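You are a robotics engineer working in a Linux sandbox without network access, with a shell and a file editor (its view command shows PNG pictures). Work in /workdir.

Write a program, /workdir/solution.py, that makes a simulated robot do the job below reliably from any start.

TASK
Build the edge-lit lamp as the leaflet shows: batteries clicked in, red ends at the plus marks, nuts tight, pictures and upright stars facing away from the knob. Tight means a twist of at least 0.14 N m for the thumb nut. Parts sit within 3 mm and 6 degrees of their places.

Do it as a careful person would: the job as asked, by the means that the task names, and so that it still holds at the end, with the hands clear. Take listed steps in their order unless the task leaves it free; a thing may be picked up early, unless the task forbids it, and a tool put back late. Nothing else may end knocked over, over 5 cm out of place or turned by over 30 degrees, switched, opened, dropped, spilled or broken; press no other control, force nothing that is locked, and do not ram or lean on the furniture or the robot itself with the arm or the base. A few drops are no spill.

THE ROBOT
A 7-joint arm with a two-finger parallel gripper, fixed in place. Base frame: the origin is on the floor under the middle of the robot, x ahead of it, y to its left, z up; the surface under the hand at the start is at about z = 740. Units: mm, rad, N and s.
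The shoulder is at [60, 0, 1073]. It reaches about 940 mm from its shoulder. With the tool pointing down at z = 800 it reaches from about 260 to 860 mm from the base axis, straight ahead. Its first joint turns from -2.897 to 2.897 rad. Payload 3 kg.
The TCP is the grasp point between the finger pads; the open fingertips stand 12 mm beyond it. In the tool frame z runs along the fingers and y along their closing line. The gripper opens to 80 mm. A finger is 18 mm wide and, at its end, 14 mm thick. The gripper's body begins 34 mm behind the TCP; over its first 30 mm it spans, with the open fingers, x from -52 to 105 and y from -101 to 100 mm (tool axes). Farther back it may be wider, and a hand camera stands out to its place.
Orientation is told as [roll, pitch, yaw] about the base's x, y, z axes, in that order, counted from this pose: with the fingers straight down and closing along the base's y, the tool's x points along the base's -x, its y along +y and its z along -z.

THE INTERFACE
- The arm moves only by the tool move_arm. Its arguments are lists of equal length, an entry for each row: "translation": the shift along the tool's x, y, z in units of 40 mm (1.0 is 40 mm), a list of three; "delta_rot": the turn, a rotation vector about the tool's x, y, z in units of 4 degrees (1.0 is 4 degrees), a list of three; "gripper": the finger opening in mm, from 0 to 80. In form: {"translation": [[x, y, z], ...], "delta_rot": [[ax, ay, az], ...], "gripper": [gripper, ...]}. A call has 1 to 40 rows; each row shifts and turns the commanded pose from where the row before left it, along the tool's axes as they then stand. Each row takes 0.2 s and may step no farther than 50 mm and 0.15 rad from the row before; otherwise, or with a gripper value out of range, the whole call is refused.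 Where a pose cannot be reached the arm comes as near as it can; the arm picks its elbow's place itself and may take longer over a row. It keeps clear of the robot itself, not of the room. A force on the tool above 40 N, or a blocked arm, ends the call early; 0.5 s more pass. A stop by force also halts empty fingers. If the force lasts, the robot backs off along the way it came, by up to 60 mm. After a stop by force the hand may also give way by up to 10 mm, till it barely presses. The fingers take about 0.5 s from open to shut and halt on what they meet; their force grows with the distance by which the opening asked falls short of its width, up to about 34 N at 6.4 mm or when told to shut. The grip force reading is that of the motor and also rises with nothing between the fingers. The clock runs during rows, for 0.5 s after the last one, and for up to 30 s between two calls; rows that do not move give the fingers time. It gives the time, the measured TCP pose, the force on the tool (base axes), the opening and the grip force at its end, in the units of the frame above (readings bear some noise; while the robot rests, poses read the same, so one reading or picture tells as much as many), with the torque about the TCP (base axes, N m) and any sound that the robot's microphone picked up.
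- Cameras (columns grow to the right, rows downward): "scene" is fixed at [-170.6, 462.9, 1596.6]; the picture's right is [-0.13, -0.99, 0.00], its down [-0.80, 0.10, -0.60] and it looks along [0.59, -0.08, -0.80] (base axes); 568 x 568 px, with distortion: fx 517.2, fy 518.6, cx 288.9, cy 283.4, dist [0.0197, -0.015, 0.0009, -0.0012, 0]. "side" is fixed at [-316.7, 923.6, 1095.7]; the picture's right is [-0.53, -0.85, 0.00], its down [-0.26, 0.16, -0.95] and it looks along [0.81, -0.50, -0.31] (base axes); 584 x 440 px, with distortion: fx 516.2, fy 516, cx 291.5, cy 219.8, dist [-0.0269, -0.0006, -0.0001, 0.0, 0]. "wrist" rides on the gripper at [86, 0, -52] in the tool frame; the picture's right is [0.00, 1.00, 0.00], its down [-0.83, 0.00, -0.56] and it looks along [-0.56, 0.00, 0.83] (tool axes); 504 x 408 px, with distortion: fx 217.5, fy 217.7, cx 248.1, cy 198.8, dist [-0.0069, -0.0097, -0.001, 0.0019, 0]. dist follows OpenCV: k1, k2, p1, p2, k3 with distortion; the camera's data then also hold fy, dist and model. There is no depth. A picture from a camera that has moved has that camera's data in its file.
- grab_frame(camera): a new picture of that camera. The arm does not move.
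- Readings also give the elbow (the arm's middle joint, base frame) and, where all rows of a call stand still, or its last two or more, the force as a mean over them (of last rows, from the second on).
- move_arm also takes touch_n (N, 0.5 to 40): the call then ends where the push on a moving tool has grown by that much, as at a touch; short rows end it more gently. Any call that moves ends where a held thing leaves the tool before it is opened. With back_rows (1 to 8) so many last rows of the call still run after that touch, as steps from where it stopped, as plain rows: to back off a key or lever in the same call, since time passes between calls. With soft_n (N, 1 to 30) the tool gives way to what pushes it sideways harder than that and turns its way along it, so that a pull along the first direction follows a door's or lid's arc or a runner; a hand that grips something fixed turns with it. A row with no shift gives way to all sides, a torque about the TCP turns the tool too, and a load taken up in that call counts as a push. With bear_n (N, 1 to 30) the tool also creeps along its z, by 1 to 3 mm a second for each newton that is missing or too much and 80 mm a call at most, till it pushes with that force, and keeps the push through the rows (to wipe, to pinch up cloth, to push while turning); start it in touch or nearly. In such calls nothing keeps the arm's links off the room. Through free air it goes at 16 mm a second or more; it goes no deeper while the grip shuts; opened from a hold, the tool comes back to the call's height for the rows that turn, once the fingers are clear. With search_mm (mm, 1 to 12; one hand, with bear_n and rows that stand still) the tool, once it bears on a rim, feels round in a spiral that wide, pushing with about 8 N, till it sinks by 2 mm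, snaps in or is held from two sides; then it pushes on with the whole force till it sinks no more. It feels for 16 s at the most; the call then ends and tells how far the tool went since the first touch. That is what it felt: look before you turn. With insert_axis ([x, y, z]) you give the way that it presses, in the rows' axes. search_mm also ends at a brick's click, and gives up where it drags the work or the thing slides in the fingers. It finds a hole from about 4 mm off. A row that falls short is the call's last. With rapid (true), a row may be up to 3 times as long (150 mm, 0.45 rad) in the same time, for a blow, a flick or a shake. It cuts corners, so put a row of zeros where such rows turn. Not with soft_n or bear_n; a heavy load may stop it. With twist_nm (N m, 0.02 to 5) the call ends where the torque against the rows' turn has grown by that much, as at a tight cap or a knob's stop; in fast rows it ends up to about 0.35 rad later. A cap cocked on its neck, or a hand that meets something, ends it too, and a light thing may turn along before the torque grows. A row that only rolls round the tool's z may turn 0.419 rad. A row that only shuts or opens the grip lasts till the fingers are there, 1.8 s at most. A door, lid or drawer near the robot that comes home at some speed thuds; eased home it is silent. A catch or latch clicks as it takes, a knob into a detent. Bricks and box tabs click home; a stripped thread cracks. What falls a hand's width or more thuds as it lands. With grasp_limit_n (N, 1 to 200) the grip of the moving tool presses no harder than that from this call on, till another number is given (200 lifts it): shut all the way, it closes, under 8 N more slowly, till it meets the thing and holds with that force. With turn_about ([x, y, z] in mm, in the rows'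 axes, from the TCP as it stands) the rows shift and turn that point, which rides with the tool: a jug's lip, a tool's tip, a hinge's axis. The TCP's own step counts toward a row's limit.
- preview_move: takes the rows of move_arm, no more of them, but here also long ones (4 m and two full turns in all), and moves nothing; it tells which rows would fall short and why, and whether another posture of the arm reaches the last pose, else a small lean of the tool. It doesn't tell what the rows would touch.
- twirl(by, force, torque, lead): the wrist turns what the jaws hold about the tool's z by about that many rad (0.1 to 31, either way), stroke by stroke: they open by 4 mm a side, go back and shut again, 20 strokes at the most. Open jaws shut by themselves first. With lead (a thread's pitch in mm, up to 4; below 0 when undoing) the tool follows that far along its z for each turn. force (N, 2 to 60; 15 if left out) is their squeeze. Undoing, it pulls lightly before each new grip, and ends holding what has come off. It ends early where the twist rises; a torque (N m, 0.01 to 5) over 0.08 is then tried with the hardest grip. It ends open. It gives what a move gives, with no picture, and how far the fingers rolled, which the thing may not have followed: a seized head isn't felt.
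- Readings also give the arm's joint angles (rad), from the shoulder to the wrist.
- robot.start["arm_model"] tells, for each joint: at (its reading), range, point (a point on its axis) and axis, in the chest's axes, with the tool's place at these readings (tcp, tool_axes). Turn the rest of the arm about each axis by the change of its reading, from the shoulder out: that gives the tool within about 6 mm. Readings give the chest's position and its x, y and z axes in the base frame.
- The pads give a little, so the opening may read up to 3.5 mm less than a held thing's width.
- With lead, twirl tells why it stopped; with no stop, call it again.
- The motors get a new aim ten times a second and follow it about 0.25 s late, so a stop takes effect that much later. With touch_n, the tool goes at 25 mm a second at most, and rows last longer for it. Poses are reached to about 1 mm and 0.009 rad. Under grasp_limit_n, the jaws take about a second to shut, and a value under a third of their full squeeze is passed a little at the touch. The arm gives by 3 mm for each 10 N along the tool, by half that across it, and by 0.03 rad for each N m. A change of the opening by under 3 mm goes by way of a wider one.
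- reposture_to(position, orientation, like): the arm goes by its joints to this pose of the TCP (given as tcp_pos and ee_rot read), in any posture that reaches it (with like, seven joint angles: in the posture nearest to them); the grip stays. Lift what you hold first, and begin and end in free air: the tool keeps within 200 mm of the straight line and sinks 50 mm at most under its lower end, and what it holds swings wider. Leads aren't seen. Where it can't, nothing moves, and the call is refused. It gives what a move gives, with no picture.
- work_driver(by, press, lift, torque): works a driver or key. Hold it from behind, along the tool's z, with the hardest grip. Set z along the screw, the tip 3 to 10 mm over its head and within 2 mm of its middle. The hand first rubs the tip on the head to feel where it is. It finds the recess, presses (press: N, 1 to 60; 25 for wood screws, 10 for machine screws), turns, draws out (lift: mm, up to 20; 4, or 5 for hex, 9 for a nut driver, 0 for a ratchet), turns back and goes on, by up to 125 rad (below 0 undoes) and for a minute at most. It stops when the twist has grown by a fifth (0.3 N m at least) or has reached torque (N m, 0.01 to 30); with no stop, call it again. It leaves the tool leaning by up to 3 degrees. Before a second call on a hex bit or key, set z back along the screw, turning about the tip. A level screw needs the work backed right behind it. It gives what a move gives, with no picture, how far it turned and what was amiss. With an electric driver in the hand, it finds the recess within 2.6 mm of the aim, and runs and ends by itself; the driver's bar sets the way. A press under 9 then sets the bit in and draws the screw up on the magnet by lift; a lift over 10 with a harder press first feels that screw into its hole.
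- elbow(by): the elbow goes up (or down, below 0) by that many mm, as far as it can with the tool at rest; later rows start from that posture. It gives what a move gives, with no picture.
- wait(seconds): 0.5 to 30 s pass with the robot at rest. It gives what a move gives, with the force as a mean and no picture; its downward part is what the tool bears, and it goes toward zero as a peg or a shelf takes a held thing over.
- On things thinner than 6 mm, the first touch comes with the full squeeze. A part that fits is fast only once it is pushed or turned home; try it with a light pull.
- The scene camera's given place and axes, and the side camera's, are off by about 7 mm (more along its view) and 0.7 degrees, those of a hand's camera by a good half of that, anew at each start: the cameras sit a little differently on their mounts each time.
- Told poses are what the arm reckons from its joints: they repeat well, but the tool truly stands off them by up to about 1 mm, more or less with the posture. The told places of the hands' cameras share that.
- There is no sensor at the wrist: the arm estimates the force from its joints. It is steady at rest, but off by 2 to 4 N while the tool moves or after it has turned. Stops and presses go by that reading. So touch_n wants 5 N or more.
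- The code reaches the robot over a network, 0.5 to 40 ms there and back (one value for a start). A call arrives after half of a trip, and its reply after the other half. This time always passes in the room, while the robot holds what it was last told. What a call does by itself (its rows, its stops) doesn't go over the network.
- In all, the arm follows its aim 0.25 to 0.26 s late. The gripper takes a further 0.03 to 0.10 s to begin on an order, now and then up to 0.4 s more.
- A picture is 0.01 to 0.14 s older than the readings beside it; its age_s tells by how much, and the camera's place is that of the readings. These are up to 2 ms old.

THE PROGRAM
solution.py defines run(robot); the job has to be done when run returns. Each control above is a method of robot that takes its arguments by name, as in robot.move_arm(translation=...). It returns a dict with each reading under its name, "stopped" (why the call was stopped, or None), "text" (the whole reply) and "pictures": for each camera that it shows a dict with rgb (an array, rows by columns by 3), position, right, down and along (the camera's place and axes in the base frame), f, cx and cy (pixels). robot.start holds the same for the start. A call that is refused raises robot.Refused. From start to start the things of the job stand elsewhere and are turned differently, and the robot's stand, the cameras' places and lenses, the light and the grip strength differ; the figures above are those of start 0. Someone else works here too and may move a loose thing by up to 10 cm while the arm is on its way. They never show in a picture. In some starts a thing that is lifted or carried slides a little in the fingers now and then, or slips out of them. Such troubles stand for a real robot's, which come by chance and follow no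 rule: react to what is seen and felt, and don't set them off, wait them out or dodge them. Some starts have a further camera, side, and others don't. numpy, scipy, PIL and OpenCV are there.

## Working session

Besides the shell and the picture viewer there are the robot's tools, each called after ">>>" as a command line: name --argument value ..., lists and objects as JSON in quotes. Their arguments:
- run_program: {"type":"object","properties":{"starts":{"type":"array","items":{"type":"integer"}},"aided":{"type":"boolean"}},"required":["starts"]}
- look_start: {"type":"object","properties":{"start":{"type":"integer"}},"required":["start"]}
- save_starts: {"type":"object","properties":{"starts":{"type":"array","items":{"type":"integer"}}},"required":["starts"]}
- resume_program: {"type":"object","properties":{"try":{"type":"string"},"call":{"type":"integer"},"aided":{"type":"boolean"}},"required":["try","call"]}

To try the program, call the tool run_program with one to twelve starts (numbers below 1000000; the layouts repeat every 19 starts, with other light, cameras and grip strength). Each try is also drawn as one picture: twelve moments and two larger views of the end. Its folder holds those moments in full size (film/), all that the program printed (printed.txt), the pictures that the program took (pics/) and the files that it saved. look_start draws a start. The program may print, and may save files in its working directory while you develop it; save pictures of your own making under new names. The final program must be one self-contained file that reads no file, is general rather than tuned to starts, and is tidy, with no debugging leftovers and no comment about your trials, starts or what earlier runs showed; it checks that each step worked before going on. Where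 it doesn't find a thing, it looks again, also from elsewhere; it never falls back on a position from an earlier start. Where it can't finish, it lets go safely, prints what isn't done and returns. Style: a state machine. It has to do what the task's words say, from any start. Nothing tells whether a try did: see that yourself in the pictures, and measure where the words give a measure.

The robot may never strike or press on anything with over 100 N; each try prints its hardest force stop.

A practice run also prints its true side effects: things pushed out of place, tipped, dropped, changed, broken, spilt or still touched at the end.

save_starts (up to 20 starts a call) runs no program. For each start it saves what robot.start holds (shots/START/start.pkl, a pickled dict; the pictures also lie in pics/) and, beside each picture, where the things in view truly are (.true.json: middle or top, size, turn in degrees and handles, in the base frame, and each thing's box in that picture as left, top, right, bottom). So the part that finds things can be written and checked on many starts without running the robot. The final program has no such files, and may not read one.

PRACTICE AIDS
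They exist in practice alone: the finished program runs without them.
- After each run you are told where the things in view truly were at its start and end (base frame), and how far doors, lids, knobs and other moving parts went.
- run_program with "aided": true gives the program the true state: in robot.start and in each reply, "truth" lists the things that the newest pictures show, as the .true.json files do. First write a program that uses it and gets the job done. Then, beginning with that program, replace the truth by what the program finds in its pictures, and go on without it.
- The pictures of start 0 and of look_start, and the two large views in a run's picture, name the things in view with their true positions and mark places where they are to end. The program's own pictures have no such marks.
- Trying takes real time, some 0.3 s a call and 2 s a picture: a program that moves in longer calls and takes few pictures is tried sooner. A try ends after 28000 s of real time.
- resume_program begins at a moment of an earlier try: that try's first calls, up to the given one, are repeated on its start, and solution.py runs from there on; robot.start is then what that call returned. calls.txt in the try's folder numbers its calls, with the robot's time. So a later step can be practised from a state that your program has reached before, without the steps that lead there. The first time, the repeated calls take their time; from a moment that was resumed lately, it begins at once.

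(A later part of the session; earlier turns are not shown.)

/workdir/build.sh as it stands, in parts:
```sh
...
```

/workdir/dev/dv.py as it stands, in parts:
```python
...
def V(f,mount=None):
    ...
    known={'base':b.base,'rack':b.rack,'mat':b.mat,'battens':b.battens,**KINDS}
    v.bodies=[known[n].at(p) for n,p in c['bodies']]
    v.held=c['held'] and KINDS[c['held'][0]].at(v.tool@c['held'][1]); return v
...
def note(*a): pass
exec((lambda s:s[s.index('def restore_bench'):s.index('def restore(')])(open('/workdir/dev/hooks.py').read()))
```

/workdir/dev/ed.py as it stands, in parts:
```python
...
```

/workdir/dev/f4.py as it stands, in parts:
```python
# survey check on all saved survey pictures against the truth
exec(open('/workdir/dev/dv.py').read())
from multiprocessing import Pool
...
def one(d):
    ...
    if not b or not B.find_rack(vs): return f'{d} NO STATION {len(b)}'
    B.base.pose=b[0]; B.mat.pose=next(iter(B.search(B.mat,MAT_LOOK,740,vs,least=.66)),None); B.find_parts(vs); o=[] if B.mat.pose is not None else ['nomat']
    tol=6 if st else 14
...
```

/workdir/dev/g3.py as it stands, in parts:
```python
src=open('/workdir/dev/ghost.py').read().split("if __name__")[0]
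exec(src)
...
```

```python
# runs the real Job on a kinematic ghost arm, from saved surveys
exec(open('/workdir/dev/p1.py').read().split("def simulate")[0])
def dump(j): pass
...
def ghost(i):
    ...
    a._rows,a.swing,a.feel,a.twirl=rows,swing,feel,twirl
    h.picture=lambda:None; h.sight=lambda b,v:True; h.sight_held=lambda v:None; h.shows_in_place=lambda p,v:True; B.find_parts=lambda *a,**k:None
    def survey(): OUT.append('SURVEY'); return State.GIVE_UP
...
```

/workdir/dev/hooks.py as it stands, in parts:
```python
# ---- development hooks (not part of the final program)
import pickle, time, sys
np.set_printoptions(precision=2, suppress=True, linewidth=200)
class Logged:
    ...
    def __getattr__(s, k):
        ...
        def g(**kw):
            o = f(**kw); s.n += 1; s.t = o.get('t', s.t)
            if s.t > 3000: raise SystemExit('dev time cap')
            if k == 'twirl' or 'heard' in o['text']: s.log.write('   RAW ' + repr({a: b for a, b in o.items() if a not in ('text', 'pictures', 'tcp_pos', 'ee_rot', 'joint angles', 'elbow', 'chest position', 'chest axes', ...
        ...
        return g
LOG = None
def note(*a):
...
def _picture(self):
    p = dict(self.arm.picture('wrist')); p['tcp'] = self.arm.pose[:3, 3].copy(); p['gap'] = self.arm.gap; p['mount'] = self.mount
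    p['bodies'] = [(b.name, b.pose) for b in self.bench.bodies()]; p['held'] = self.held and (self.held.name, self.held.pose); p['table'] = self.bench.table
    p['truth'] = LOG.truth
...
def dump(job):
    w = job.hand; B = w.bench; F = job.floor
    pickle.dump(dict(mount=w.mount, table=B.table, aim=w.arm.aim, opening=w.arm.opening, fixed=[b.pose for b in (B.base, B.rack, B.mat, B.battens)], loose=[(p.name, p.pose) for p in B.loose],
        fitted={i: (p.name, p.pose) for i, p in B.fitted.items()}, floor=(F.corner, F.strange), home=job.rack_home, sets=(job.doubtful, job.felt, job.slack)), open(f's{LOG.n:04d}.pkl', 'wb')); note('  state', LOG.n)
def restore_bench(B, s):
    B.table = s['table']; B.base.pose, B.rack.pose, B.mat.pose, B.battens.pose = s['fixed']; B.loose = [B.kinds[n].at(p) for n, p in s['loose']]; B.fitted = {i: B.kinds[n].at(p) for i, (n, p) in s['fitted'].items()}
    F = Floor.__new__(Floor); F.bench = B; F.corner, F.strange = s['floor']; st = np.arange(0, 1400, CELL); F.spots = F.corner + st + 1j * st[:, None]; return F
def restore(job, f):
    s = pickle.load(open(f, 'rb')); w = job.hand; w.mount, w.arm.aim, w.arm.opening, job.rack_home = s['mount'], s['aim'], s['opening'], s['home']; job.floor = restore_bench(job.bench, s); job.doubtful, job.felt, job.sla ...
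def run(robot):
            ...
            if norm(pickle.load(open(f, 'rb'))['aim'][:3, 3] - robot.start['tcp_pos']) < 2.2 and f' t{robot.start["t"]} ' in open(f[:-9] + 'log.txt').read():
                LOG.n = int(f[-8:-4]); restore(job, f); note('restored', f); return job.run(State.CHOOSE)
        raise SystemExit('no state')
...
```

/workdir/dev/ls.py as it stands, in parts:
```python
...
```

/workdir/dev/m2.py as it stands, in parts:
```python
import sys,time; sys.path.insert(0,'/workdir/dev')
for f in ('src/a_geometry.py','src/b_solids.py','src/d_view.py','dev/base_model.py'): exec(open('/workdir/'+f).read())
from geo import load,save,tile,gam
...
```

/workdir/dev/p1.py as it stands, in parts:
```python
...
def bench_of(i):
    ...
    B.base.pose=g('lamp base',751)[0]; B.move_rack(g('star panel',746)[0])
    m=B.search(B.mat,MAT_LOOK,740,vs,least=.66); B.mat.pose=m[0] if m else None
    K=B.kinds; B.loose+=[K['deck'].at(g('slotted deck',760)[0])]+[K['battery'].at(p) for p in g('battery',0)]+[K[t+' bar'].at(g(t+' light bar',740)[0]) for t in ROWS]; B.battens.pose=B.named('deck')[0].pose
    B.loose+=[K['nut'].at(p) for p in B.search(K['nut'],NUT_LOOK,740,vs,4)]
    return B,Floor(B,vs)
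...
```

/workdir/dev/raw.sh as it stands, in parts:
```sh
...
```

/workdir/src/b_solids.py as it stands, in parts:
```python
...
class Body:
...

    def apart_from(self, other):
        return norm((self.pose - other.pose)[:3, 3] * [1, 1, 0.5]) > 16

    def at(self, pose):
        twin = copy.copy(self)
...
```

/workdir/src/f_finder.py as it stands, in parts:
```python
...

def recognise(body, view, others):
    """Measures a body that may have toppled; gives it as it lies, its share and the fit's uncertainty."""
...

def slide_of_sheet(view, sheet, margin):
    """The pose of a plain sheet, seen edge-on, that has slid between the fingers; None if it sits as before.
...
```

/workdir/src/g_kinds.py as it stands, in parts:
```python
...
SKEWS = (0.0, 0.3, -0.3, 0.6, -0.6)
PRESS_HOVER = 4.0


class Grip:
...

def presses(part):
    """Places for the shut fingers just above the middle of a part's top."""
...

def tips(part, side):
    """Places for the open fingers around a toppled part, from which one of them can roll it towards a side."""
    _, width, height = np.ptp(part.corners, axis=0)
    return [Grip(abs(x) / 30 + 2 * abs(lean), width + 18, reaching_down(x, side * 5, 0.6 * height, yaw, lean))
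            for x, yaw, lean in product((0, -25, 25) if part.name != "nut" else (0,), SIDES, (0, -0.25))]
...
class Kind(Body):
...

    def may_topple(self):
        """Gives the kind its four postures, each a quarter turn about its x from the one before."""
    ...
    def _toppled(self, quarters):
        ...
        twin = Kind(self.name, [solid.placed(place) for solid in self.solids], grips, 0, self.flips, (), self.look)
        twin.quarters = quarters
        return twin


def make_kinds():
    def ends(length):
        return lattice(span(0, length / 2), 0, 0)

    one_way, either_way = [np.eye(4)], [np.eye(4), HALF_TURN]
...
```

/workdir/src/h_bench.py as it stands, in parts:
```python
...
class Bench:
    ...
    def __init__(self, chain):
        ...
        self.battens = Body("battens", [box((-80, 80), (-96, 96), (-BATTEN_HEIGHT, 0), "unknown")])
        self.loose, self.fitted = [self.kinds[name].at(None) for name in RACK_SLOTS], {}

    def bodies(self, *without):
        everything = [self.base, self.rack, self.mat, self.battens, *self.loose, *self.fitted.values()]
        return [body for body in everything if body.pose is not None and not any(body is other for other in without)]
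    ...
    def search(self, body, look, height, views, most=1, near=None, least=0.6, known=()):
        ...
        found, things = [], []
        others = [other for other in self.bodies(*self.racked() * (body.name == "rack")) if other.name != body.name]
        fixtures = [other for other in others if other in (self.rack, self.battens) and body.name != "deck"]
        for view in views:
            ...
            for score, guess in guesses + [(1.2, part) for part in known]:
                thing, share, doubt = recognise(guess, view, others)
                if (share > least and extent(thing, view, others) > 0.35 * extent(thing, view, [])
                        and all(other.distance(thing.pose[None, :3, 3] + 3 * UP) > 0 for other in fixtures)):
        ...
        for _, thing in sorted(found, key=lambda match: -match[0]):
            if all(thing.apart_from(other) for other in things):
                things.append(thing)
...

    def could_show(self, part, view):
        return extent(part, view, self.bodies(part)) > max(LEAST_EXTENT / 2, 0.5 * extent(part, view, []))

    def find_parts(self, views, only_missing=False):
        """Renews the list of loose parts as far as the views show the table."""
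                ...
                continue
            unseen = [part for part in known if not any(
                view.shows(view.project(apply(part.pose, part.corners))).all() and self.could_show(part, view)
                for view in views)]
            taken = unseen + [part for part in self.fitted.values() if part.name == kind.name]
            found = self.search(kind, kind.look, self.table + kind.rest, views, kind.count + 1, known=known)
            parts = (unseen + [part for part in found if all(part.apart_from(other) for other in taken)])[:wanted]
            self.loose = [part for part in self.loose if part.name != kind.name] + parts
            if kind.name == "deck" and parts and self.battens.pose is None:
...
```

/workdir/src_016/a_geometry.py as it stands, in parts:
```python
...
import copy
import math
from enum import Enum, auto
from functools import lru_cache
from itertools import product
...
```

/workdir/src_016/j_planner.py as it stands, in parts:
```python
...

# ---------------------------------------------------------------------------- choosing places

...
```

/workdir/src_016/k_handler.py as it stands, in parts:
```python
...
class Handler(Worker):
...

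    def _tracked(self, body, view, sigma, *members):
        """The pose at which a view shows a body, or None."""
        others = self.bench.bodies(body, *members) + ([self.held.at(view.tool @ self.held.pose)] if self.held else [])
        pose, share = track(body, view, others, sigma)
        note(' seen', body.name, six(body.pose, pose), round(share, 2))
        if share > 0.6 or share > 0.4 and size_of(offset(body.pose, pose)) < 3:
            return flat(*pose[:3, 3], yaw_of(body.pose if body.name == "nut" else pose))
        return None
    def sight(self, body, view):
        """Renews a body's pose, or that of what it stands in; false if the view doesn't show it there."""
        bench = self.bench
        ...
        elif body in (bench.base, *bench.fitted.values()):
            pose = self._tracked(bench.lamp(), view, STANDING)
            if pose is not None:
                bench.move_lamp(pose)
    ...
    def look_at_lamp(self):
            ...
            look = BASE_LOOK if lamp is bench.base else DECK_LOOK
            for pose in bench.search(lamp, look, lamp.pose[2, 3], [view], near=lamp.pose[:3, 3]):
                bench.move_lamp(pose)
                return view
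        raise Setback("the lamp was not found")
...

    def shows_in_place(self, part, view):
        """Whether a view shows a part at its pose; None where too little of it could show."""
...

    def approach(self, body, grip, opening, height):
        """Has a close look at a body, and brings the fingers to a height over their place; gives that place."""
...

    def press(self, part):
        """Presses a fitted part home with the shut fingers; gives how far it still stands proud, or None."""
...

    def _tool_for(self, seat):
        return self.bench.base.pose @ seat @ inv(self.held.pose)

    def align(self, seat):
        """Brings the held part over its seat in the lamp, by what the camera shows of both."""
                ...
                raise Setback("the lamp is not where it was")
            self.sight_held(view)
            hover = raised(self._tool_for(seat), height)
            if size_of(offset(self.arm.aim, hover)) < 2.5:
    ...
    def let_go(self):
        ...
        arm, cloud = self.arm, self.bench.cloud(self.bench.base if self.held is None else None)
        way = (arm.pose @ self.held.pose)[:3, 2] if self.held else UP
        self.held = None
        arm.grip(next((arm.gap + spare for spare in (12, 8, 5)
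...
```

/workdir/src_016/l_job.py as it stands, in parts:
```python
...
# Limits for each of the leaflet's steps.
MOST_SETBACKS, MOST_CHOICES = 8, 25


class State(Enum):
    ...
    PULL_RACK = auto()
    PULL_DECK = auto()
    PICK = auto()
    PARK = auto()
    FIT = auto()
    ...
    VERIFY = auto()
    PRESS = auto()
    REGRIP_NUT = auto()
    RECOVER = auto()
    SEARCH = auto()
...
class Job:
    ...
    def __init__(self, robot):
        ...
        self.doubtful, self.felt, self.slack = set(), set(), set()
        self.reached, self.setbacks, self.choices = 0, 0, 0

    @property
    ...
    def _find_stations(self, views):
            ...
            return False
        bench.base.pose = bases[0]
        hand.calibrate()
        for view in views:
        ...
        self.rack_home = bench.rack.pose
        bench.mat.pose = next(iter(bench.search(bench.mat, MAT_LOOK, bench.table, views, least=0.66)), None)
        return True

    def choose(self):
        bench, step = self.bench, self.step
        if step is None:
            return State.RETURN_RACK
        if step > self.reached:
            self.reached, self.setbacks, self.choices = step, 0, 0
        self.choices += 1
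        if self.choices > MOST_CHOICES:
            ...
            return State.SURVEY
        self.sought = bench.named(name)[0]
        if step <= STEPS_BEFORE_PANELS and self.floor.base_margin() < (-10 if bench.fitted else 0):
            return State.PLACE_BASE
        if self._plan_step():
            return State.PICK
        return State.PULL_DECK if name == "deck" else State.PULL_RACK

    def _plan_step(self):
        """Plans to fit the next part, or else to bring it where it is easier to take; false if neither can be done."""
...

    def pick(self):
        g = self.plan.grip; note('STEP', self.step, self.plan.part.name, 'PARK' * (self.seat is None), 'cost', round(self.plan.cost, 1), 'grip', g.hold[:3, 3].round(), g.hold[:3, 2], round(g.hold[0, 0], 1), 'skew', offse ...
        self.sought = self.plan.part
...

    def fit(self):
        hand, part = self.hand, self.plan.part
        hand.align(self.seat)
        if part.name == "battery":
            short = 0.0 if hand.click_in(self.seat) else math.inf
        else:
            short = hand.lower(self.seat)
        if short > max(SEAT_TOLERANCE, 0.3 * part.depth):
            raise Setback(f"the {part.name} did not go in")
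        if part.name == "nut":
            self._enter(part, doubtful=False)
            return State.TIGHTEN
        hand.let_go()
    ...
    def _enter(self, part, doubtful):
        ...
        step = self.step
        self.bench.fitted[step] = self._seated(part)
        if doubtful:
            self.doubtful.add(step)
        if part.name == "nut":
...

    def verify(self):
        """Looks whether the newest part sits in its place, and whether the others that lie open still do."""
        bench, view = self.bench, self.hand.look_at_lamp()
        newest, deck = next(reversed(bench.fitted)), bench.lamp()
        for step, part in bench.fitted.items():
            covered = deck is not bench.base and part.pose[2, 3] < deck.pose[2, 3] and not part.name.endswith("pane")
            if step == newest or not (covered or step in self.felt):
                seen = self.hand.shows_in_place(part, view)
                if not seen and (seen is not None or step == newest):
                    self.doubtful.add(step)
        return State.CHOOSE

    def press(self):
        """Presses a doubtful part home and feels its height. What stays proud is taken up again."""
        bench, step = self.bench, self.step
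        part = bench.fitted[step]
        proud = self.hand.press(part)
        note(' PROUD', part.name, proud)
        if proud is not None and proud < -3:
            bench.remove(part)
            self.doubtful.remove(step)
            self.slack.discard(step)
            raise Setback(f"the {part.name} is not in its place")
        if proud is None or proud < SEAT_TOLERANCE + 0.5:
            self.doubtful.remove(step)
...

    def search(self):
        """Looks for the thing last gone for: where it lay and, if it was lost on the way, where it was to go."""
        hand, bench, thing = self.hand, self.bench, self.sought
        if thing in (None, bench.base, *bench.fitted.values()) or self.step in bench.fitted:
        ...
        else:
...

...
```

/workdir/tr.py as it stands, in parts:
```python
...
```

```bash
cd /workdir && python - <<'E'
exec(open('dev/ed.py').read())
edit('src/f_finder.py',
(("def recognise(body","def slide_of_sheet"),'''def recognise(body, view, others, upset):
    """Measures a body, which if upset may have toppled; gives it as it lies, its share and the fit's uncertainty."""
    def fit(twin, spin):
        pose, share, doubt = measure(twin.at(body.pose @ turn(z=spin)), [view], others)
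        return twin.at(flat(*pose[:3, 3], yaw_of(pose))), share, doubt

    def evidence(found):
        twin, share, _ = found
        return (share - 0.5) * extent(twin, view, others) * (1.0 if twin.quarters == body.quarters else 0.85)

    spins = turns(6 if body.name == "nut" else 1, math.pi)
    fits = [fit(twin, spin) for twin, spin in product(body.postures if upset else (), spins)]
    return max(fits, key=evidence) if fits else fit(body, 0.0)


'''))
edit('src/g_kinds.py',
(("def presses(part):","def tips("),'''def top_of(part):
    """The point nearest to the middle of a part's top."""
    top = part.points[part.points[:, 2] > part.points[:, 2].max() - 0.3]
    return top[norm(top - top.mean(0), axis=1).argmin()]


def presses(x, y, z):
    """Places for the shut fingers just above a point."""
    return [Grip(abs(math.cos(yaw)), 0, reaching_down(x, y, z + PRESS_HOVER, yaw, 0)) for yaw in turns(8)]


'''),
("PRESS_HOVER = 4.0\n","PRESS_HOVER = 4.0\nTIP_SLACK, TIP_HEIGHT = 4.0, 0.6\n"),
("reaching_down(x, side * 5, 0.6 * height, yaw, lean))","reaching_down(x, side * (9 - TIP_SLACK), TIP_HEIGHT * height, yaw, lean))"),
("        twin.quarters = quarters\n        return twin\n",'''        twin.quarters = quarters
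        return twin

    def rolled(self, side):
        """The part as it lies after a quarter turn towards a side of its y."""
        _, width, height = np.ptp(self.corners, axis=0)
        return self.postures[(self.quarters - side) % 4].at(self.pose @ shift(y=side * (width + height) / 2))
'''))
edit('src/h_bench.py',
("        self.loose, self.fitted = [self.kinds[name].at(None) for name in RACK_SLOTS], {}\n",
 "        self.loose, self.fitted = [self.kinds[name].at(None) for name in RACK_SLOTS], {}\n        # The kinds of which a part was lost, and so may have toppled.\n        self.upset = set()\n"),
('''        others = [other for other in self.bodies(*self.racked() * (body.name == "rack")) if other.name != body.name]
''','''        others = self.bodies(body, *([self.rack, *self.racked()] if body.name == "rack" else self.named(body.name)))
'''),
("recognise(guess, view, others)","recognise(guess, view, others, body.name in self.upset)"),
('''            taken = unseen + [part for part in self.fitted.values() if part.name == kind.name]
            found = self.search(kind, kind.look, self.table + kind.rest, views, kind.count + 1, known=known)
            parts = (unseen + [part for part in found if all(part.apart_from(other) for other in taken)])[:wanted]
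''','''            fitted = [part for part in self.fitted.values() if part.name == kind.name]
            found = self.search(kind, kind.look, self.table + kind.rest, views, kind.count + 1, known=known)
            parts = (unseen + [part for part in found if part.apart(unseen, 16) and part.apart(fitted, 35)])[:wanted]
'''),
("            if all(thing.apart_from(other) for other in things):","            if thing.apart(things, 16):"))
edit('src/b_solids.py',(("    def apart_from","    def at(self"),'''    def apart(self, others, distance):
        return all(norm((self.pose - other.pose)[:2, 3]) > distance for other in others)

'''))
edit('src/j_planner.py',
('''# ---------------------------------------------------------------------------- choosing places''','''@@'''))
s=open('src/j_planner.py').read().replace('''

@@''','''

def best_tip(bench, part):
    """The easiest place and side from which to roll a toppled part towards upright, or None."""
    cloud, best = bench.cloud(part), (math.inf, None)
    cloud = cloud[cloud[:, 2] > part.pose[2, 3] + 1.5]
    for side in {1: (1,), 2: (1, -1), 3: (-1,)}[part.quarters]:
        for grip in tips(part, side) if part.rolled(side).distance(cloud) > 4 else ():
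            tools = [part.pose @ shift(y=side * y) @ grip.hold for y in (0, 12, 24)]
            cost = grip.cost + sum(strain(bench, tool, grip.width, cloud, 1.5) for tool in tools)
            best = min(best, (cost, (grip, side)), key=lambda option: option[0])
    return best[1]


# ---------------------------------------------------------------------------- choosing places''')
open('src/j_planner.py','w').write(s)
edit('src/k_handler.py',
('''    def _tracked(self, body, view, sigma, *members):
        """The pose at which a view shows a body, or None."""
        others = self.bench.bodies(body, *members) + ([self.held.at(view.tool @ self.held.pose)] if self.held else [])
        pose, share = track(body, view, others, sigma)
''','''    def _besides(self, view, *bodies):
        return self.bench.bodies(*bodies) + ([self.held.at(view.tool @ self.held.pose)] if self.held else [])

    def _tracked(self, body, view, sigma, *members):
        """The pose at which a view shows a body, or None."""
        pose, share = track(body, view, self._besides(view, body, *members), sigma)
'''),
('''yaw_of(body.pose if body.name == "nut" else pose))''','''yaw_of(body.pose if body.name == "nut" and body.quarters % 2 == 0 else pose))'''),
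('''            pose = self._tracked(bench.lamp(), view, STANDING)
''','''            if self.held and extent(bench.lamp(), view, self._besides(view, bench.lamp())) < 2 * LEAST_EXTENT:
                return True
            pose = self._tracked(bench.lamp(), view, STANDING)
'''),
("false if the view doesn't show it there.","false if the view should show it there but doesn't."),
('''            for pose in bench.search(lamp, look, lamp.pose[2, 3], [view], near=lamp.pose[:3, 3]):
                bench.move_lamp(pose)
''','''            for found in bench.search(lamp, look, lamp.pose[2, 3], [view], near=lamp.pose[:3, 3]):
                bench.move_lamp(found.pose)
'''),
(("    def shows_in_place","    def approach"),'''    def lean_of(self, part, view):
        """How a view shows a part to stand off its pose; None if it doesn't show the part there."""
        others = self.bench.bodies(part)
        fits = [measure(part.at(part.pose @ lean), [view], others, SEATED, (4, 2)) for lean in part.leans]
        pose, share, _ = max(fits, key=lambda fit: fit[1] - 0.3 * abs(offset(part.pose, fit[0])[3]))
        (share < 0.7 or 'pane' in part.name.split() or part is self.bench.fitted.get(max(self.bench.fitted, default=0))) and note(' SEATED', part.name, six(part.pose, pose), round(share, 2))
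        if share > (0.25 if part.name == "nut" else 0.5) and abs(pose[2, 3] - part.pose[2, 3]) < 4.5:
            return inv(part.pose) @ pose
        return None

    def sight_held(self, view, suspect):
        """Measures how the part sits in the fingers. It may have slid; where that is suspected, less proof will do."""
        held, others = self.held.at(view.tool @ self.held.pose), self.bench.bodies()
        pose, share, _ = measure(held, [view], others, FIRMLY_HELD, (6, 3, 2), view.tool)
        note(' held', six(view.tool, pose @ inv(self.held.pose)), round(share, 2))
        if held.name in RACK_SLOTS and held.solids[0].shade != "print":
            slid = slide_of_sheet(view, held, 1.5 if suspect else 6)
            pose = pose if slid is None else slid
        elif share < 0.85:
            slid, slid_share, _ = measure(held, [view], others, SLID, (16, 10, 6, 3, 2), view.tool)
            note(' slid', six(view.tool, slid @ inv(self.held.pose)), round(slid_share, 2))
            margin = 0.05 if suspect else 0.25 if held.name in RACK_SLOTS else 0.12
            pose = slid if slid_share > max(0.6 if suspect else 0.72, share + margin) else pose
        self.held.pose = inv(view.tool) @ pose

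'''),
(("    def press(self, part):","    def _tool_for"),'''    def tip_over(self, part, grip, side):
        """Rolls a part by a quarter turn: one pad carries its side along an arc about its far edge."""
        _, width, height = np.ptp(part.corners, axis=0)
        touch = complex(-width, TIP_HEIGHT * height)
        arc = abs(touch) * np.exp(1j * np.linspace(np.angle(touch), 1.62, 9)) - touch + TIP_SLACK + 0.5
        tool = self.come_down(part, grip, grip.width)
        self.go(*[shift(*side * spot.real * part.pose[:3, 1] + spot.imag * UP) @ tool for spot in arc], speed=25, rest=2)
        self.go(raised(self.arm.aim, 25), speed=50)

    def press(self, part, lean=np.eye(4)):
        """Presses on a fitted part's top and draws it upright; gives how far it stood proud, or None."""
        top = top_of(part)
        aside = (apply(lean, top) - top) * [0, 1, 0]
        grip = best_push(self.bench, part, presses(*top + aside))
        if grip is None:
            return None
        arm, tool = self.arm, self.approach(part, grip, 0.0, 14)
        arm.feel(-(16 + PRESS_HOVER) * UP, touch_n=22 if part.name == "battery" else 10)
        proud = arm.pose[2, 3] - tool[2, 3] + PRESS_HOVER
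        if aside.any():
            self.go(raised(tool, proud - PRESS_HOVER - 1.5) - shift(*part.pose[:3, :3] @ aside) + np.eye(4), speed=8, rest=1)
        self.go(raised(arm.aim, 4), raised(arm.aim, 30), speed=50)
        return proud

'''),
("    def align(self, seat):","    def align(self, seat, suspect):"),
("            self.sight_held(view)\n","            self.sight_held(view, suspect)\n            suspect = False\n"),
("        way = (arm.pose @ self.held.pose)[:3, 2] if self.held else UP\n","        way = unit(UP + (arm.pose @ self.held.pose)[:3, 2]) if self.held else UP\n"),
)
edit('src/k_handler.py',
("self.go(raised(tool, proud - PRESS_HOVER - 1.5) - shift(*part.pose[:3, :3] @ aside) + np.eye(4), speed=8, rest=1)",
 "self.go(shift(*(proud - PRESS_HOVER - 1.5) * UP - part.pose[:3, :3] @ aside) @ tool, speed=8, rest=1)"))
edit('src/l_job.py',
("MOST_SETBACKS, MOST_CHOICES = 8, 25\n","MOST_SETBACKS, MOST_CHOICES, MOST_STRAIGHTENINGS = 12, 30, 4\n# Where to aim beside a seat, by the number of times that the part has not gone in.\nDITHERS = ((0, 0), (0, 0), (2, 0), (-2, 0), (0, 1.5), (0, -1.5))\n"),
("    PULL_DECK = auto()\n","    PULL_DECK = auto()\n    RIGHT_PART = auto()\n"),
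("    PRESS = auto()\n","    PRESS = auto()\n    STRAIGHTEN = auto()\n"),
("        self.reached, self.setbacks, self.choices = 0, 0, 0\n","        self.leaning, self.straightened = {}, Counter()\n        self.reached, self.setbacks, self.choices, self.misses = 0, 0, 0, 0\n"),
("        bench.base.pose = bases[0]\n","        bench.base.pose = bases[0].pose\n"),
("        bench.mat.pose = next(iter(bench.search(bench.mat, MAT_LOOK, bench.table, views, least=0.66)), None)\n",
 "        for mat in bench.search(bench.mat, MAT_LOOK, bench.table, views, least=0.66):\n            bench.mat.pose = mat.pose\n"),
('''        if step is None:
            return State.RETURN_RACK
        if step > self.reached:
            self.reached, self.setbacks, self.choices = step, 0, 0
''','''        if self.leaning:
            return State.STRAIGHTEN
        if step is None:
            return State.RETURN_RACK
        if step > self.reached:
            self.reached, self.setbacks, self.choices, self.misses = step, 0, 0, 0
'''),
("        self.sought = bench.named(name)[0]\n","        self.sought = max(bench.named(name), key=lambda part: part.quarters)\n        if self.sought.quarters:\n            return State.RIGHT_PART\n"),
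('''            return State.PICK
        return State.PULL_DECK if''','''            return State.PICK
        if self.choices == 1:
            return State.SEARCH
        return State.PULL_DECK if'''),
('''    def pick(self):
''','''    def right_part(self):
        """Rolls a toppled part a quarter turn towards upright, after bringing it to where there is room for that."""
        bench, part = self.bench, self.sought
        tip = best_tip(bench, part)
        note(' tip', part.name, part.quarters, part.pose[:3, 3].round(), tip and tip[1])
        if tip is None:
            return self._clear_away([part], ())
        self.hand.tip_over(part, *tip)
        self.sought = part.rolled(tip[1])
        bench.remove(part)
        bench.loose.append(self.sought)
        return State.SEARCH

    def pick(self):
'''),
(("    def fit(self):",'''        if part.name == "nut":
            self._enter'''),'''    def fit(self):
        hand, part = self.hand, self.plan.part
        seat = shift(*DITHERS[self.misses % len(DITHERS)]) @ self.seat
        hand.align(seat, suspect=self.misses > 0)
        self.misses += 1
        if part.name == "battery":
            short = 0.0 if hand.click_in(seat) else math.inf
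        else:
            short = hand.lower(seat)
        if short > max(SEAT_TOLERANCE, 0.3 * part.depth):
            raise Setback(f"the {part.name} did not go in")
'''),
("        self.bench.fitted[step] = self._seated(part)\n","        self.bench.fitted[step] = self._seated(part)\n        self.felt.discard(step)\n"),
(("    def verify(self):","    def press(self):"),'''    def verify(self):
        """Looks whether the newest part sits in its place, and whether the others that lie open still do."""
        bench, view = self.bench, self.hand.look_at_lamp()
        newest, deck = next(reversed(bench.fitted)), bench.lamp()
        self.leaning = {}
        for step, part in bench.fitted.items():
            covered = deck is not bench.base and part.pose[2, 3] < deck.pose[2, 3] and not part.name.endswith("pane")
            in_view = not covered and extent(part, view, bench.bodies(part)) >= LEAST_EXTENT
            lean = self.hand.lean_of(part, view) if in_view else None
            if lean is None and (in_view or step == newest) and step not in self.felt:
                self.doubtful.add(step)
            if lean is not None and part.askew(lean) and self.straightened[step] < MOST_STRAIGHTENINGS:
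                self.leaning[step] = lean
        return State.CHOOSE

    def straighten(self):
        step = min(self.leaning)
        self.sought, self.seat = self.bench.fitted[step], None
        self.straightened[step] += 1
        proud = self.hand.press(self.sought, self.leaning.pop(step))
        note(' STRAIGHT', self.sought.name, proud)
        return State.VERIFY

'''),
("proud < SEAT_TOLERANCE + 0.5:","proud < SEAT_TOLERANCE:"),
(("    def search(self):","    def return_rack"),'''    def search(self):
        """Looks for the thing last gone for: where it lay and, if it was lost on the way, where it was to go."""
        hand, bench, thing = self.hand, self.bench, self.sought
        lost = thing is not None and thing.name in bench.kinds and bench.missing(thing.name)
        if thing in (None, bench.base, *bench.fitted.values()) or self.step in bench.fitted:
            hand.look_at_lamp()
        elif thing is bench.rack or thing.name in RACK_SLOTS:
            view = hand.look_at_rack()
            if lost and hand.lean_of(thing.at(bench.slot(thing.name)), view) is not None:
                bench.loose.append(thing.at(bench.slot(thing.name)))
        elif self.setbacks % 4 == 3:
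            bench.remove(thing)
            return State.SURVEY
        else:
            bench.upset |= {thing.name} if lost or self.setbacks > 1 else set()
            bench.find_parts([hand.view_of(thing.pose[:3, 3], (0.0, 0.0, 0.9, -0.9)[self.setbacks % 4])])
            note(' found', [(p.quarters, p.pose[:3, 3].round().tolist()) for p in bench.named(thing.name)])
        if lost and bench.missing(thing.name):
            view = hand.look_at_lamp()
            if self.seat is not None and hand.lean_of(self._seated(thing), view) is not None:
                self._enter(thing, doubtful=True)
            bench.find_parts([view], only_missing=True)
        return State.CHOOSE

'''))
edit('src/g_kinds.py',
('''    def may_topple(self):''','''    def askew(self, lean):
        """Whether a lean in its seat is too much to leave."""
        middle = (0, 0, self.corners[:, 2].max() / 2)
        return len(self.leans) > 1 and (abs(apply(lean, middle)[1]) > 2.0 or abs(offset(np.eye(4), lean)[3]) > 0.1)

    def may_topple(self):'''))
edit('src/a_geometry.py',("import math\n","import math\nfrom collections import Counter\n"))
edit('dev/hooks.py',
("loose=[(p.name, p.pose) for p in B.loose],","loose=[(p.name, p.pose) for p in B.loose], quarters=[p.quarters for p in B.loose], upset=B.upset, leaning=job.leaning,"),
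("B.loose = [B.kinds[n].at(p) for n, p in s['loose']];","B.loose = [(B.kinds[n].postures[q] if q else B.kinds[n]).at(p) for (n, p), q in zip(s['loose'], s.get('quarters', [0] * 99))]; B.upset = s.get('upset', set());"),
("s.get('sets', (set(), set(), set()))","s.get('sets', (set(), set(), set())); job.leaning = s.get('leaning', {})"),
("p['bodies'] = [(b.name, b.pose) for b in self.bench.bodies()];","p['bodies'] = [(b.name, b.pose) for b in self.bench.bodies()]; p['quarters'] = [b.quarters for b in self.bench.bodies()];"))
edit('dev/dv.py',("v.bodies=[known[n].at(p) for n,p in c['bodies']]","v.bodies=[(known[n].postures[q] if q else known[n]).at(p) for (n,p),q in zip(c['bodies'],c.get('quarters',[0]*99))]"))
edit('dev/f4.py',("B.base.pose=b[0]; B.mat.pose=next(iter(B.search(B.mat,MAT_LOOK,740,vs,least=.66)),None);","B.base.pose=b[0].pose; B.mat.pose=next((m.pose for m in B.search(B.mat,MAT_LOOK,740,vs,least=.66)),None);"))
edit('dev/p1.py',("B.mat.pose=m[0] if m else None","B.mat.pose=m[0].pose if m else None"),("[K['nut'].at(p) for p in B.search(K['nut'],NUT_LOOK,740,vs,4)]","B.search(K['nut'],NUT_LOOK,740,vs,4)"))
edit('dev/ghost.py',("h.sight_held=lambda v:None; h.shows_in_place=lambda p,v:True;","h.sight_held=lambda v,s:None; h.lean_of=lambda p,v:np.eye(4); globals()['extent']=lambda *a:99;"))
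E
time python dev/f4.py '016_*' '012_*'
```

```text
24
016_start42 ['miss battery'] 6s
016_start46 ['battery off 32', 'batt z752'] 7s
016_start51 NO STATION 1
012_start23 ['miss battery'] 6s
012_start27 ['batt z752'] 6s
real	1m23.457s
user	2m32.725s
sys	0m8.509s
```

```bash
cd /workdir && ./build.sh src/[a-z]_*.py dev/hooks.py && python - <<'E'
exec(open('/workdir/dev/dv.py').read())
print([np.round(t['centre']) for t in truth(8) if t['name']=='battery'])
print(len(pics('016_start51')), [f[-8:-4] for f in pics('016_start51')][:12])
E
python dev/ls.py r46 40 r27 40; grep -n "^found" runs/016_start46/log.txt | cut -c1-700 | head -2; dev/raw.sh 51 0 30 | grep -v "^ [0-9]* \(m\|repo\)"; sed -n '165,168p' runs/016_start40/calls.txt | cut -c1-150; ls runs/016_start40/s0*.pkl | tr '\n' ' '
```

```text
2213 solution.py
[array([365., 345., 747.]), array([437., 292., 752.]), array([392., 402., 747.])]
70 ['0004', '0007', '0010', '0013', '0016', '0019', '0022', '0025', '0028', '0031', '0034', '0043']
0040 base [528. 546. 751.] battery[392,401,747]124 battery[364,344,747]-168 battery[436,292,752]140 deck[322,781,761]-52 nut[435,439,740]-1 nut[323,435,740]-0 nut[349,471,740]0 nut[273,484,740]-0 blue bar[155,528,740]125 green bar[222,621,740]160 pink bar[253,556,740]-0
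0039 base [528. 545. 750.] battery[392,401,746]124 battery[364,344,746]-169 battery[429,320,746]-126 deck[325,780,759]-53 nut[437,438,739]0 nut[351,470,739]0 nut[325,435,739]1 nut[274,485,739]1 blue bar[156,528,739]124 green bar[223,621,739]160 pink bar[253,555,739]-0
26:found [('left panel', [549.0, 209.0, 745.0]), ('right panel', [582.0, 239.0, 745.0]), ('long panel', [614.0, 269.0, 745.0]), ('star panel', [646.0, 299.0, 746.0]), ('green pane', [679.0, 328.0, 746.0]), ('pink pane', [711.0, 358.0, 746.0]), ('blue pane', [743.0, 388.0, 746.0]), ('battery', [392.0, 401.0, 747.0]), ('battery', [364.0, 344.0, 747.0]), ('battery', [436.0, 292.0, 752.0]), ('deck', [322.0, 781.0, 761.0]), ('nut', [435.0, 439.0, 740.0]), ('nut', [323.0, 435.0, 740.0]), ('nut', [349.0, 471.0, 740.0]), ('nut', [273.0, 484.0, 740.0]), ('blue bar', [155.0, 528.0, 740.0]), ('pink bar', [387.0, 627.0, 740.0]), ('green bar', [222.0, 621.0, 740.0])] 739.8 [ 1.3  2.8  2.8  1.8 -4.5 -6.7]
 4 picture
 7 picture
 10 picture
 13 picture
 16 picture
 19 picture
 22 picture
 25 picture
 28 picture
165 288.2 s move_arm
166 288.3 s grab_frame
167 293.2 s reposture_to
168 294.1 s move_arm
runs/016_start40/s0025.pkl runs/016_start40/s0040.pkl runs/016_start40/s0054.pkl runs/016_start40/s0074.pkl runs/016_start40/s0094.pkl runs/016_start40/s0141.pkl runs/016_start40/s0156.pkl runs/016_start40/s0166.pkl runs/016_start40/s0177.pkl runs/016_start40/s0188.pkl runs/016_start40/s0198.pkl runs/016_start40/s0209.pkl runs/016_start40/s0219.pkl 
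```

```bash
cd /workdir && cat > dev/q2.py <<'E'
exec(open('/workdir/dev/dv.py').read())
ims=[]
for d in ('016_start46','012_start27'):
    B=Bench(CH); st=sorted(glob.glob(f'/workdir/runs/{d}/s0*.pkl')); s=load(st[0]); restore_bench(B,s)
    vs=[V(f,s['mount']) for f in pics(d)[:3]]; K=B.kinds['battery']; oth=B.bodies(*B.named('battery'))
    for i,v in enumerate(vs):
        for sc,p in K.look.matches(v,B.table+7,lambda q:norm(q[:,:2]-(430,300),axis=1)<60,3):
            t,sh,db=recognise(K.at(B._settled(K,p,v)),v,oth,False)
            print(d,i,'%.2f %.2f'%(sc,sh),t.pose[:3,3].round(),round(math.degrees(yaw_of(t.pose))),db[:2],extent(t,v,oth),extent(t,v,[]))
        c=v.project(np.array([436,292,752.]))
        if v.shows(c) : ims.append(cv2.resize(img(v,4,[],crop=(max(0,c[0]-50),max(0,c[1]-40),c[0]+50,c[1]+40)),(400,320)))
out(ims,3)
E
python dev/q2.py
```

```text
016_start46 0 0.98 0.70 [436. 292. 752.] 141 [0.48 1.05] 20 69
016_start46 1 0.98 0.21 [438. 291. 752.] 142 [1.07 2.5 ] 34 73
016_start46 2 0.89 0.56 [437. 294. 752.] 144 [0.67 0.32] 43 68
016_start46 2 0.81 0.63 [428. 322. 752.] -105 [0.53 0.83] 41 70
016_start46 2 0.79 0.53 [406. 296. 752.] 22 [0.63 0.89] 34 51
012_start27 0 0.96 0.72 [437. 291. 751.] 140 [0.57 1.75] 29 71
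012_start27 1 0.96 0.25 [438. 290. 751.] 143 [1.46 2.71] 40 70
012_start27 1 0.76 0.71 [435. 316. 751.] -130 [0.39 1.81] 42 71
012_start27 1 0.71 0.68 [409. 290. 751.] 37 [0.49 1.05] 37 71
012_start27 2 0.72 0.00 [408. 305. 751.] 0 [10. 10.] 21 29
012_start27 2 0.71 0.58 [439. 299. 751.] 179 [0.97 1.43] 12 21
012_start27 2 0.71 0.50 [430. 319. 751.] -99 [0.97 3.02] 18 52
```

```bash
cd /workdir && python - <<'E'
exec(open('dev/ed.py').read())
edit('src/f_finder.py',('def recognise(body','''def exposure(body, view, others):
    """The part of a body that lies open in a view, from 0 to 1."""
    points = 0.9 * body.points[::len(body.points) // 200 + 1] + 0.1 * body.points.mean(0)
    pixels = view.project(apply(body.pose, points))
    _, owners = view.tones(pixels, [body, *others])
    return (view.shows(pixels) & np.isin(owners, [id(solid) for solid in body.solids])).mean()


def recognise(body'''))
edit('src/h_bench.py',
("(share > least and extent(thing, view, others) > 0.35 * extent(thing, view, [])","(share > least and exposure(thing, view, others) > 0.4"),
(("    def could_show","    def find_parts"),""),
(("            unseen = [part for","            fitted = [part"),'''            unseen = [part for part in known if all(exposure(part, view, self.bodies(part)) < 0.85 for view in views)]
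'''))
E
python dev/f4.py '016_*' '012_*' 2>&1 | tail; ./build.sh src/[a-z]_*.py dev/hooks.py; python - <<'E'
import pickle
s=pickle.load(open('/workdir/runs/016_start40/s0166.pkl','rb')); s['upset']={'green bar'}; pickle.dump(s,open('/workdir/runs/016_start40/s0166.pkl','wb'))
E
sed -i 's/if s.t > 3000: raise/if s.t > CAP[0]: raise/; s/^LOG = None/LOG = None; CAP = [3600]/' dev/hooks.py; sed -i "s/LOG.n = int(f\[-8:-4\]); restore(job, f);/LOG.n = int(f[-8:-4]); CAP[0] = robot.start['t'] + RESUME_FOR; restore(job, f);/; s/^import pickle, time, sys/import pickle, time, sys\nRESUME_FOR = 330/" dev/hooks.py; ./build.sh src/[a-z]_*.py dev/hooks.py
```

```text
24
016_start42 ['miss battery'] 6s
016_start46 ['batt z752'] 7s
016_start51 NO STATION 1
012_start23 ['miss battery'] 6s
012_start27 ['batt z752'] 7s
2216 solution.py
2217 solution.py
```

>>> resume_program --try "016_start40" --call 166

```text
start 40: the program crashed; ended at 288 s after 0 calls; force stops 0; side effects: none; picture: runs/017_start40/film.png
truly, at the start (base frame, mm): lamp base middle [558.0, 546.0, 769.0], turned -53.0 degrees; green light bar middle [119.0, 637.0, 749.0], turned 132.0 degrees; pink light bar middle [225.0, 608.0, 749.0], turned -28.0 degrees; blue light bar middle [457.0, 456.0, 749.0], turned -32.0 degrees; short panel middle [614.0, 128.0, 763.0], turned -23.0 degrees; short panel middle [632.0, 168.0, 763.0], turned -23.0 degrees; long panel middle [649.0, 209.0, 763.0], turned -23.0 degrees; star panel middle [667.0, 249.0, 763.0], turned -23.0 degrees; green pane middle [684.0, 289.0, 786.0], turned -23.0 degrees; pink pane middle [702.0, 330.0, 805.0], turned -23.0 degrees; blue pane middle [719.0, 370.0, 822.0], turned -23.0 degrees; slotted deck middle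 [342.0, 720.0, 773.0], turned -55.0 degrees; battery middle [740.0, 455.0, 747.0], turned 150.0 degrees; battery middle [260.0, 476.0, 747.0], turned -66.0 degrees; battery middle [385.0, 399.0, 747.0], turned -128.0 degrees; thumb nut middle [368.0, 446.0, 747.0], turned -64.0 degrees
truly, at the end (base frame, mm): lamp base middle [512.0, 526.0, 769.0], turned -43.0 degrees; green light bar middle [249.0, 618.0, 747.0], turned 88.0 degrees; pink light bar middle [504.0, 518.0, 760.0], turned 137.0 degrees; blue light bar middle [523.0, 538.0, 760.0], turned 137.0 degrees; short panel middle [614.0, 128.0, 763.0], turned -23.0 degrees; short panel middle [632.0, 168.0, 763.0], turned -23.0 degrees; long panel middle [649.0, 209.0, 763.0], turned -23.0 degrees; star panel middle [667.0, 249.0, 763.0], turned -23.0 degrees; green pane middle [684.0, 289.0, 786.0], turned -23.0 degrees; pink pane middle [702.0, 330.0, 805.0], turned -23.0 degrees; blue pane middle [719.0, 370.0, 822.0], turned -23.0 degrees; slotted deck middle [342.0, 720.0, 773.0], turned -55.0 degrees; battery middle [740.0, 455.0, 747.0], turned 150.0 degrees; battery middle [260.0, 476.0, 747.0], turned -66.0 degrees; battery middle [385.0, 399.0, 747.0], turned -128.0 degrees; thumb nut middle [368.0, 446.0, 747.0], turned -64.0 degrees
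Traceback (most recent call last):
  File "solution.py", line 2214, in run
    if norm(pickle.load(open(f, 'rb'))['aim'][:3, 3] - robot.start['tcp_pos']) < 2.2 and f' t{robot.start["t"]} ' in open(f[:-9] + 'log.txt').read():
            ~~~~~~~~~~~~~~~~~~~~~~~~~~^^^^^^^
KeyError: 'aim'
```

```bash
cd /workdir && python - <<'E'
exec(open('dev/ed.py').read())
edit('dev/hooks.py',(("            if norm(pickle.load(open(f, 'rb'))['aim']","                LOG.n = int"),'''            if norm(pickle.load(open(f, 'rb')).get('aim', np.eye(4))[:3, 3] - robot.start['tcp_pos']) < 2.2 and any(f' t{robot.start["t"] - d:.1f} ' in open(f[:-9] + 'log.txt').read() for d in (0, .1, .2, .3)):
'''))
E
./build.sh src/[a-z]_*.py dev/hooks.py
```

```text
2217 solution.py
```

>>> resume_program --try "016_start40" --call 166

```text
start 40: the program crashed; ended at 619 s after 218 calls; force stops 0; side effects: lamp bar green is still touched; picture: runs/018_start40/film.png
truly, at the start (base frame, mm): lamp base middle [558.0, 546.0, 769.0], turned -53.0 degrees; green light bar middle [119.0, 637.0, 749.0], turned 132.0 degrees; pink light bar middle [225.0, 608.0, 749.0], turned -28.0 degrees; blue light bar middle [457.0, 456.0, 749.0], turned -32.0 degrees; short panel middle [614.0, 128.0, 763.0], turned -23.0 degrees; short panel middle [632.0, 168.0, 763.0], turned -23.0 degrees; long panel middle [649.0, 209.0, 763.0], turned -23.0 degrees; star panel middle [667.0, 249.0, 763.0], turned -23.0 degrees; green pane middle [684.0, 289.0, 786.0], turned -23.0 degrees; pink pane middle [702.0, 330.0, 805.0], turned -23.0 degrees; blue pane middle [719.0, 370.0, 822.0], turned -23.0 degrees; slotted deck middle [342.0, 720.0, 773.0], turned -55.0 degrees; battery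 middle [740.0, 455.0, 747.0], turned 150.0 degrees; battery middle [260.0, 476.0, 747.0], turned -66.0 degrees; battery middle [385.0, 399.0, 747.0], turned -128.0 degrees; thumb nut middle [368.0, 446.0, 747.0], turned -64.0 degrees
truly, at the end (base frame, mm): lamp base middle [512.0, 526.0, 769.0], turned -43.0 degrees; green light bar middle [250.0, 525.0, 782.0], turned 10.0 degrees; pink light bar middle [504.0, 518.0, 760.0], turned 137.0 degrees; blue light bar middle [523.0, 538.0, 760.0], turned 137.0 degrees; short panel middle [614.0, 128.0, 763.0], turned -23.0 degrees; short panel middle [632.0, 168.0, 763.0], turned -23.0 degrees; long panel middle [649.0, 209.0, 763.0], turned -23.0 degrees; star panel middle [667.0, 249.0, 763.0], turned -23.0 degrees; green pane middle [684.0, 289.0, 786.0], turned -23.0 degrees; pink pane middle [702.0, 330.0, 805.0], turned -23.0 degrees; blue pane middle [719.0, 370.0, 822.0], turned -23.0 degrees; slotted deck middle [342.0, 720.0, 773.0], turned -55.0 degrees; battery middle [740.0, 455.0, 747.0], turned 150.0 degrees; battery middle [260.0, 476.0, 747.0], turned -66.0 degrees; battery middle [385.0, 399.0, 747.0], turned -128.0 degrees; thumb nut middle [368.0, 446.0, 747.0], turned -64.0 degrees
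PICK: the green bar is not where it was
PICK: the green bar is not where it was
dev time cap
```

```bash
cd /workdir && dev/raw.sh 40 166 400 | grep -v "^ [0-9]* \(m\|repo\|picture\)" | cut -c1-120 | head -70; dev/raw.sh 40 186 215 | cut -c1-110
```

```text
 seen green bar [ 0.6 -8.9 0. 0. -0. -1.9] 0.28
SETBACK the green bar is not where it was
 found []
STEP 2 green bar cost 0.4 grip [ 0. 0. 20.] [ 0. 0. -1.] -1.0 skew [0. 0. 0.]
 seen green bar [ 0.1 -1. 0. -0.2 0.3 2.8] 0.22
SETBACK the green bar is not where it was
 found [(3,[250.0,618.0,739.0])]
 tip green bar 3 [250. 618. 739.] None
STEP 2 green bar PARK cost 0.0 grip [ 0. 0. 15.] [ 0. 0. -1.] -1.0 skew [0. 0. 0.]
 seen green bar [ 0.3 0.1 -0.2 0.2 -0.3 1.9] 0.94
 tip green bar 3 [248. 545. 740.] -1
 seen green bar [-0.5 0.1 -0.3 -0.2 -0.2 -4.9] 0.99
 found [(3,[247.0,542.0,740.0])]
 tip green bar 3 [247. 542. 740.] -1
 seen green bar [ 0.4 -0.6 -0.3 -0.3 -0.4 -0.8] 0.99
 found [(3,[247.0,539.0,740.0])]
 tip green bar 3 [247. 539. 740.] -1
 seen green bar [ 0. -0.6 -0.4 0. -0. -0.4] 0.99
 found [(3,[248.0,535.0,740.0])]
 tip green bar 3 [248. 535. 740.] -1
 seen green bar [ 0.1 -0.5 -0.4 -0.1 0.1 -1.2] 0.99
 found [(3,[248.0,533.0,740.0])]
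 tip green bar 3 [248. 533. 740.] -1
 seen green bar [ 0.1 -0.8 -0.5 -0.1 0.7 -1.5] 0.99
 found [(3,[249.0,529.0,740.0])]
 tip green bar 3 [249. 529. 740.] -1
 seen green bar [ 0.2 -0.3 -0.4 -0.4 0.5 -0.1] 0.99
 found [(3,[249.0,526.0,740.0])]
 tip green bar 3 [249. 526. 740.] -1
 seen green bar [-0. -0.4 -0.5 -0.1 0.9 -1.2] 0.99
 found [(3,[250.0,523.0,740.0])]
 tip green bar 3 [250. 523. 740.] None
STEP 2 green bar PARK cost 0.4 grip [24. 0. 15.] [ 0. 0. -1.] -1.0 skew [0. 0. 0.]
 seen green bar [-0.4 -0.3 -0.4 -0.1 -0.1 -2.3] 0.97
 tip green bar 3 [248. 545. 740.] -1
 seen green bar [ 0.5 -0.3 -0.4 -0.1 0.2 2.9] 0.99
 found [(3,[248.0,541.0,740.0])]
 tip green bar 3 [248. 541. 740.] -1
 seen green bar [ 0.1 -0.5 -0.4 -0.1 0.2 0.3] 0.99
 found [(3,[248.0,538.0,740.0])]
 tip green bar 3 [248. 538. 740.] -1
 seen green bar [ 0.1 -0.6 -0.4 -0.2 -0. 0.4] 0.99
 found [(3,[248.0,534.0,740.0])]
 tip green bar 3 [248. 534. 740.] -1
 seen green bar [ 0.2 -0.6 -0.5 -0.4 0.5 -1.3] 0.99
```

```bash
cd /workdir && awk '/ tip green bar 3 .248. 545/{c++} c==1' runs/018_start40/log.txt | head -16 | cut -c1-170; grep -n "picture" runs/018_start40/log.txt | awk '{print $2}' | head -24 | tr '\n' ' '
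```

```text
 tip green bar 3 [248. 545. 740.] -1
  272 t353.0 move 1 {} [247.3, 545.3, 813.1] [0.0, -0.002, -0.002] F[-0.7, -0.5, -3.5] T[-0.05, -0.11, -0.14] g28.9/0.0 
  273 t353.8 repo 0 {} [222.3, 539.6, 813.5] [0.0, -0.002, -0.004] F[2.2, 0.3, -3.0] T[-0.09, 0.21, -0.24] g28.9/0.0 
  274 t354.8 move 2 {} [222.0, 539.7, 805.1] [0.0, -0.002, -0.002] F[-0.3, -0.9, -1.9] T[0.1, -0.04, -0.14] g28.9/0.0 
  275 picture
 seen green bar [-0.5  0.1 -0.3 -0.2 -0.2 -4.9] 0.99
  276 t356.4 move 5 {} [221.7, 540.5, 781.1] [0.0, -0.002, -0.002] F[0.4, 0.5, -1.3] T[-0.14, -0.02, -0.04] g35.9/0.2 
  277 t358.3 move 7 {'touch_n': 8.0} [221.7, 540.3, 760.1] [0.0, -0.002, -0.002] F[-1.4, 1.0, -0.5] T[-0.06, -0.13, -0.04] g35.9/0.1 
  278 t361.0 move 11 {} [221.7, 518.4, 771.4] [0.0, -0.002, -0.002] F[-0.2, 0.9, -1.9] T[-0.11, 0.12, -0.09] g35.9/0.0 
  279 t362.2 move 3 {} [221.8, 518.7, 796.3] [0.0, -0.002, -0.002] F[-0.9, -0.6, 1.0] T[0.12, -0.11, -0.2] g35.9/0.0 
STATE SEARCH
  280 t362.9 move 1 {} [221.3, 518.4, 813.0] [0.0, -0.002, -0.002] F[-0.8, -0.2, -1.9] T[0.0, -0.12, -0.17] g35.9/0.0 
  281 t366.2 repo 0 {} [225.2, 563.5, 928.3] [0.002, 0.297, 2.135] F[-1.6, -0.7, 12.0] T[0.49, -0.05, -0.4] g35.9/0.0 
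  282 t367.2 move 2 {} [225.2, 563.5, 928.1] [0.002, 0.297, 2.133] F[-0.8, -1.0, 10.6] T[0.48, -0.02, -0.37] g35.9/0.1 
  283 picture
 found [(3, [247.0, 542.0, 740.0])]
222 227 231 234 237 240 243 246 249 252 257 260 275 283 286 294 297 305 308 316 319 327 330 338 
```

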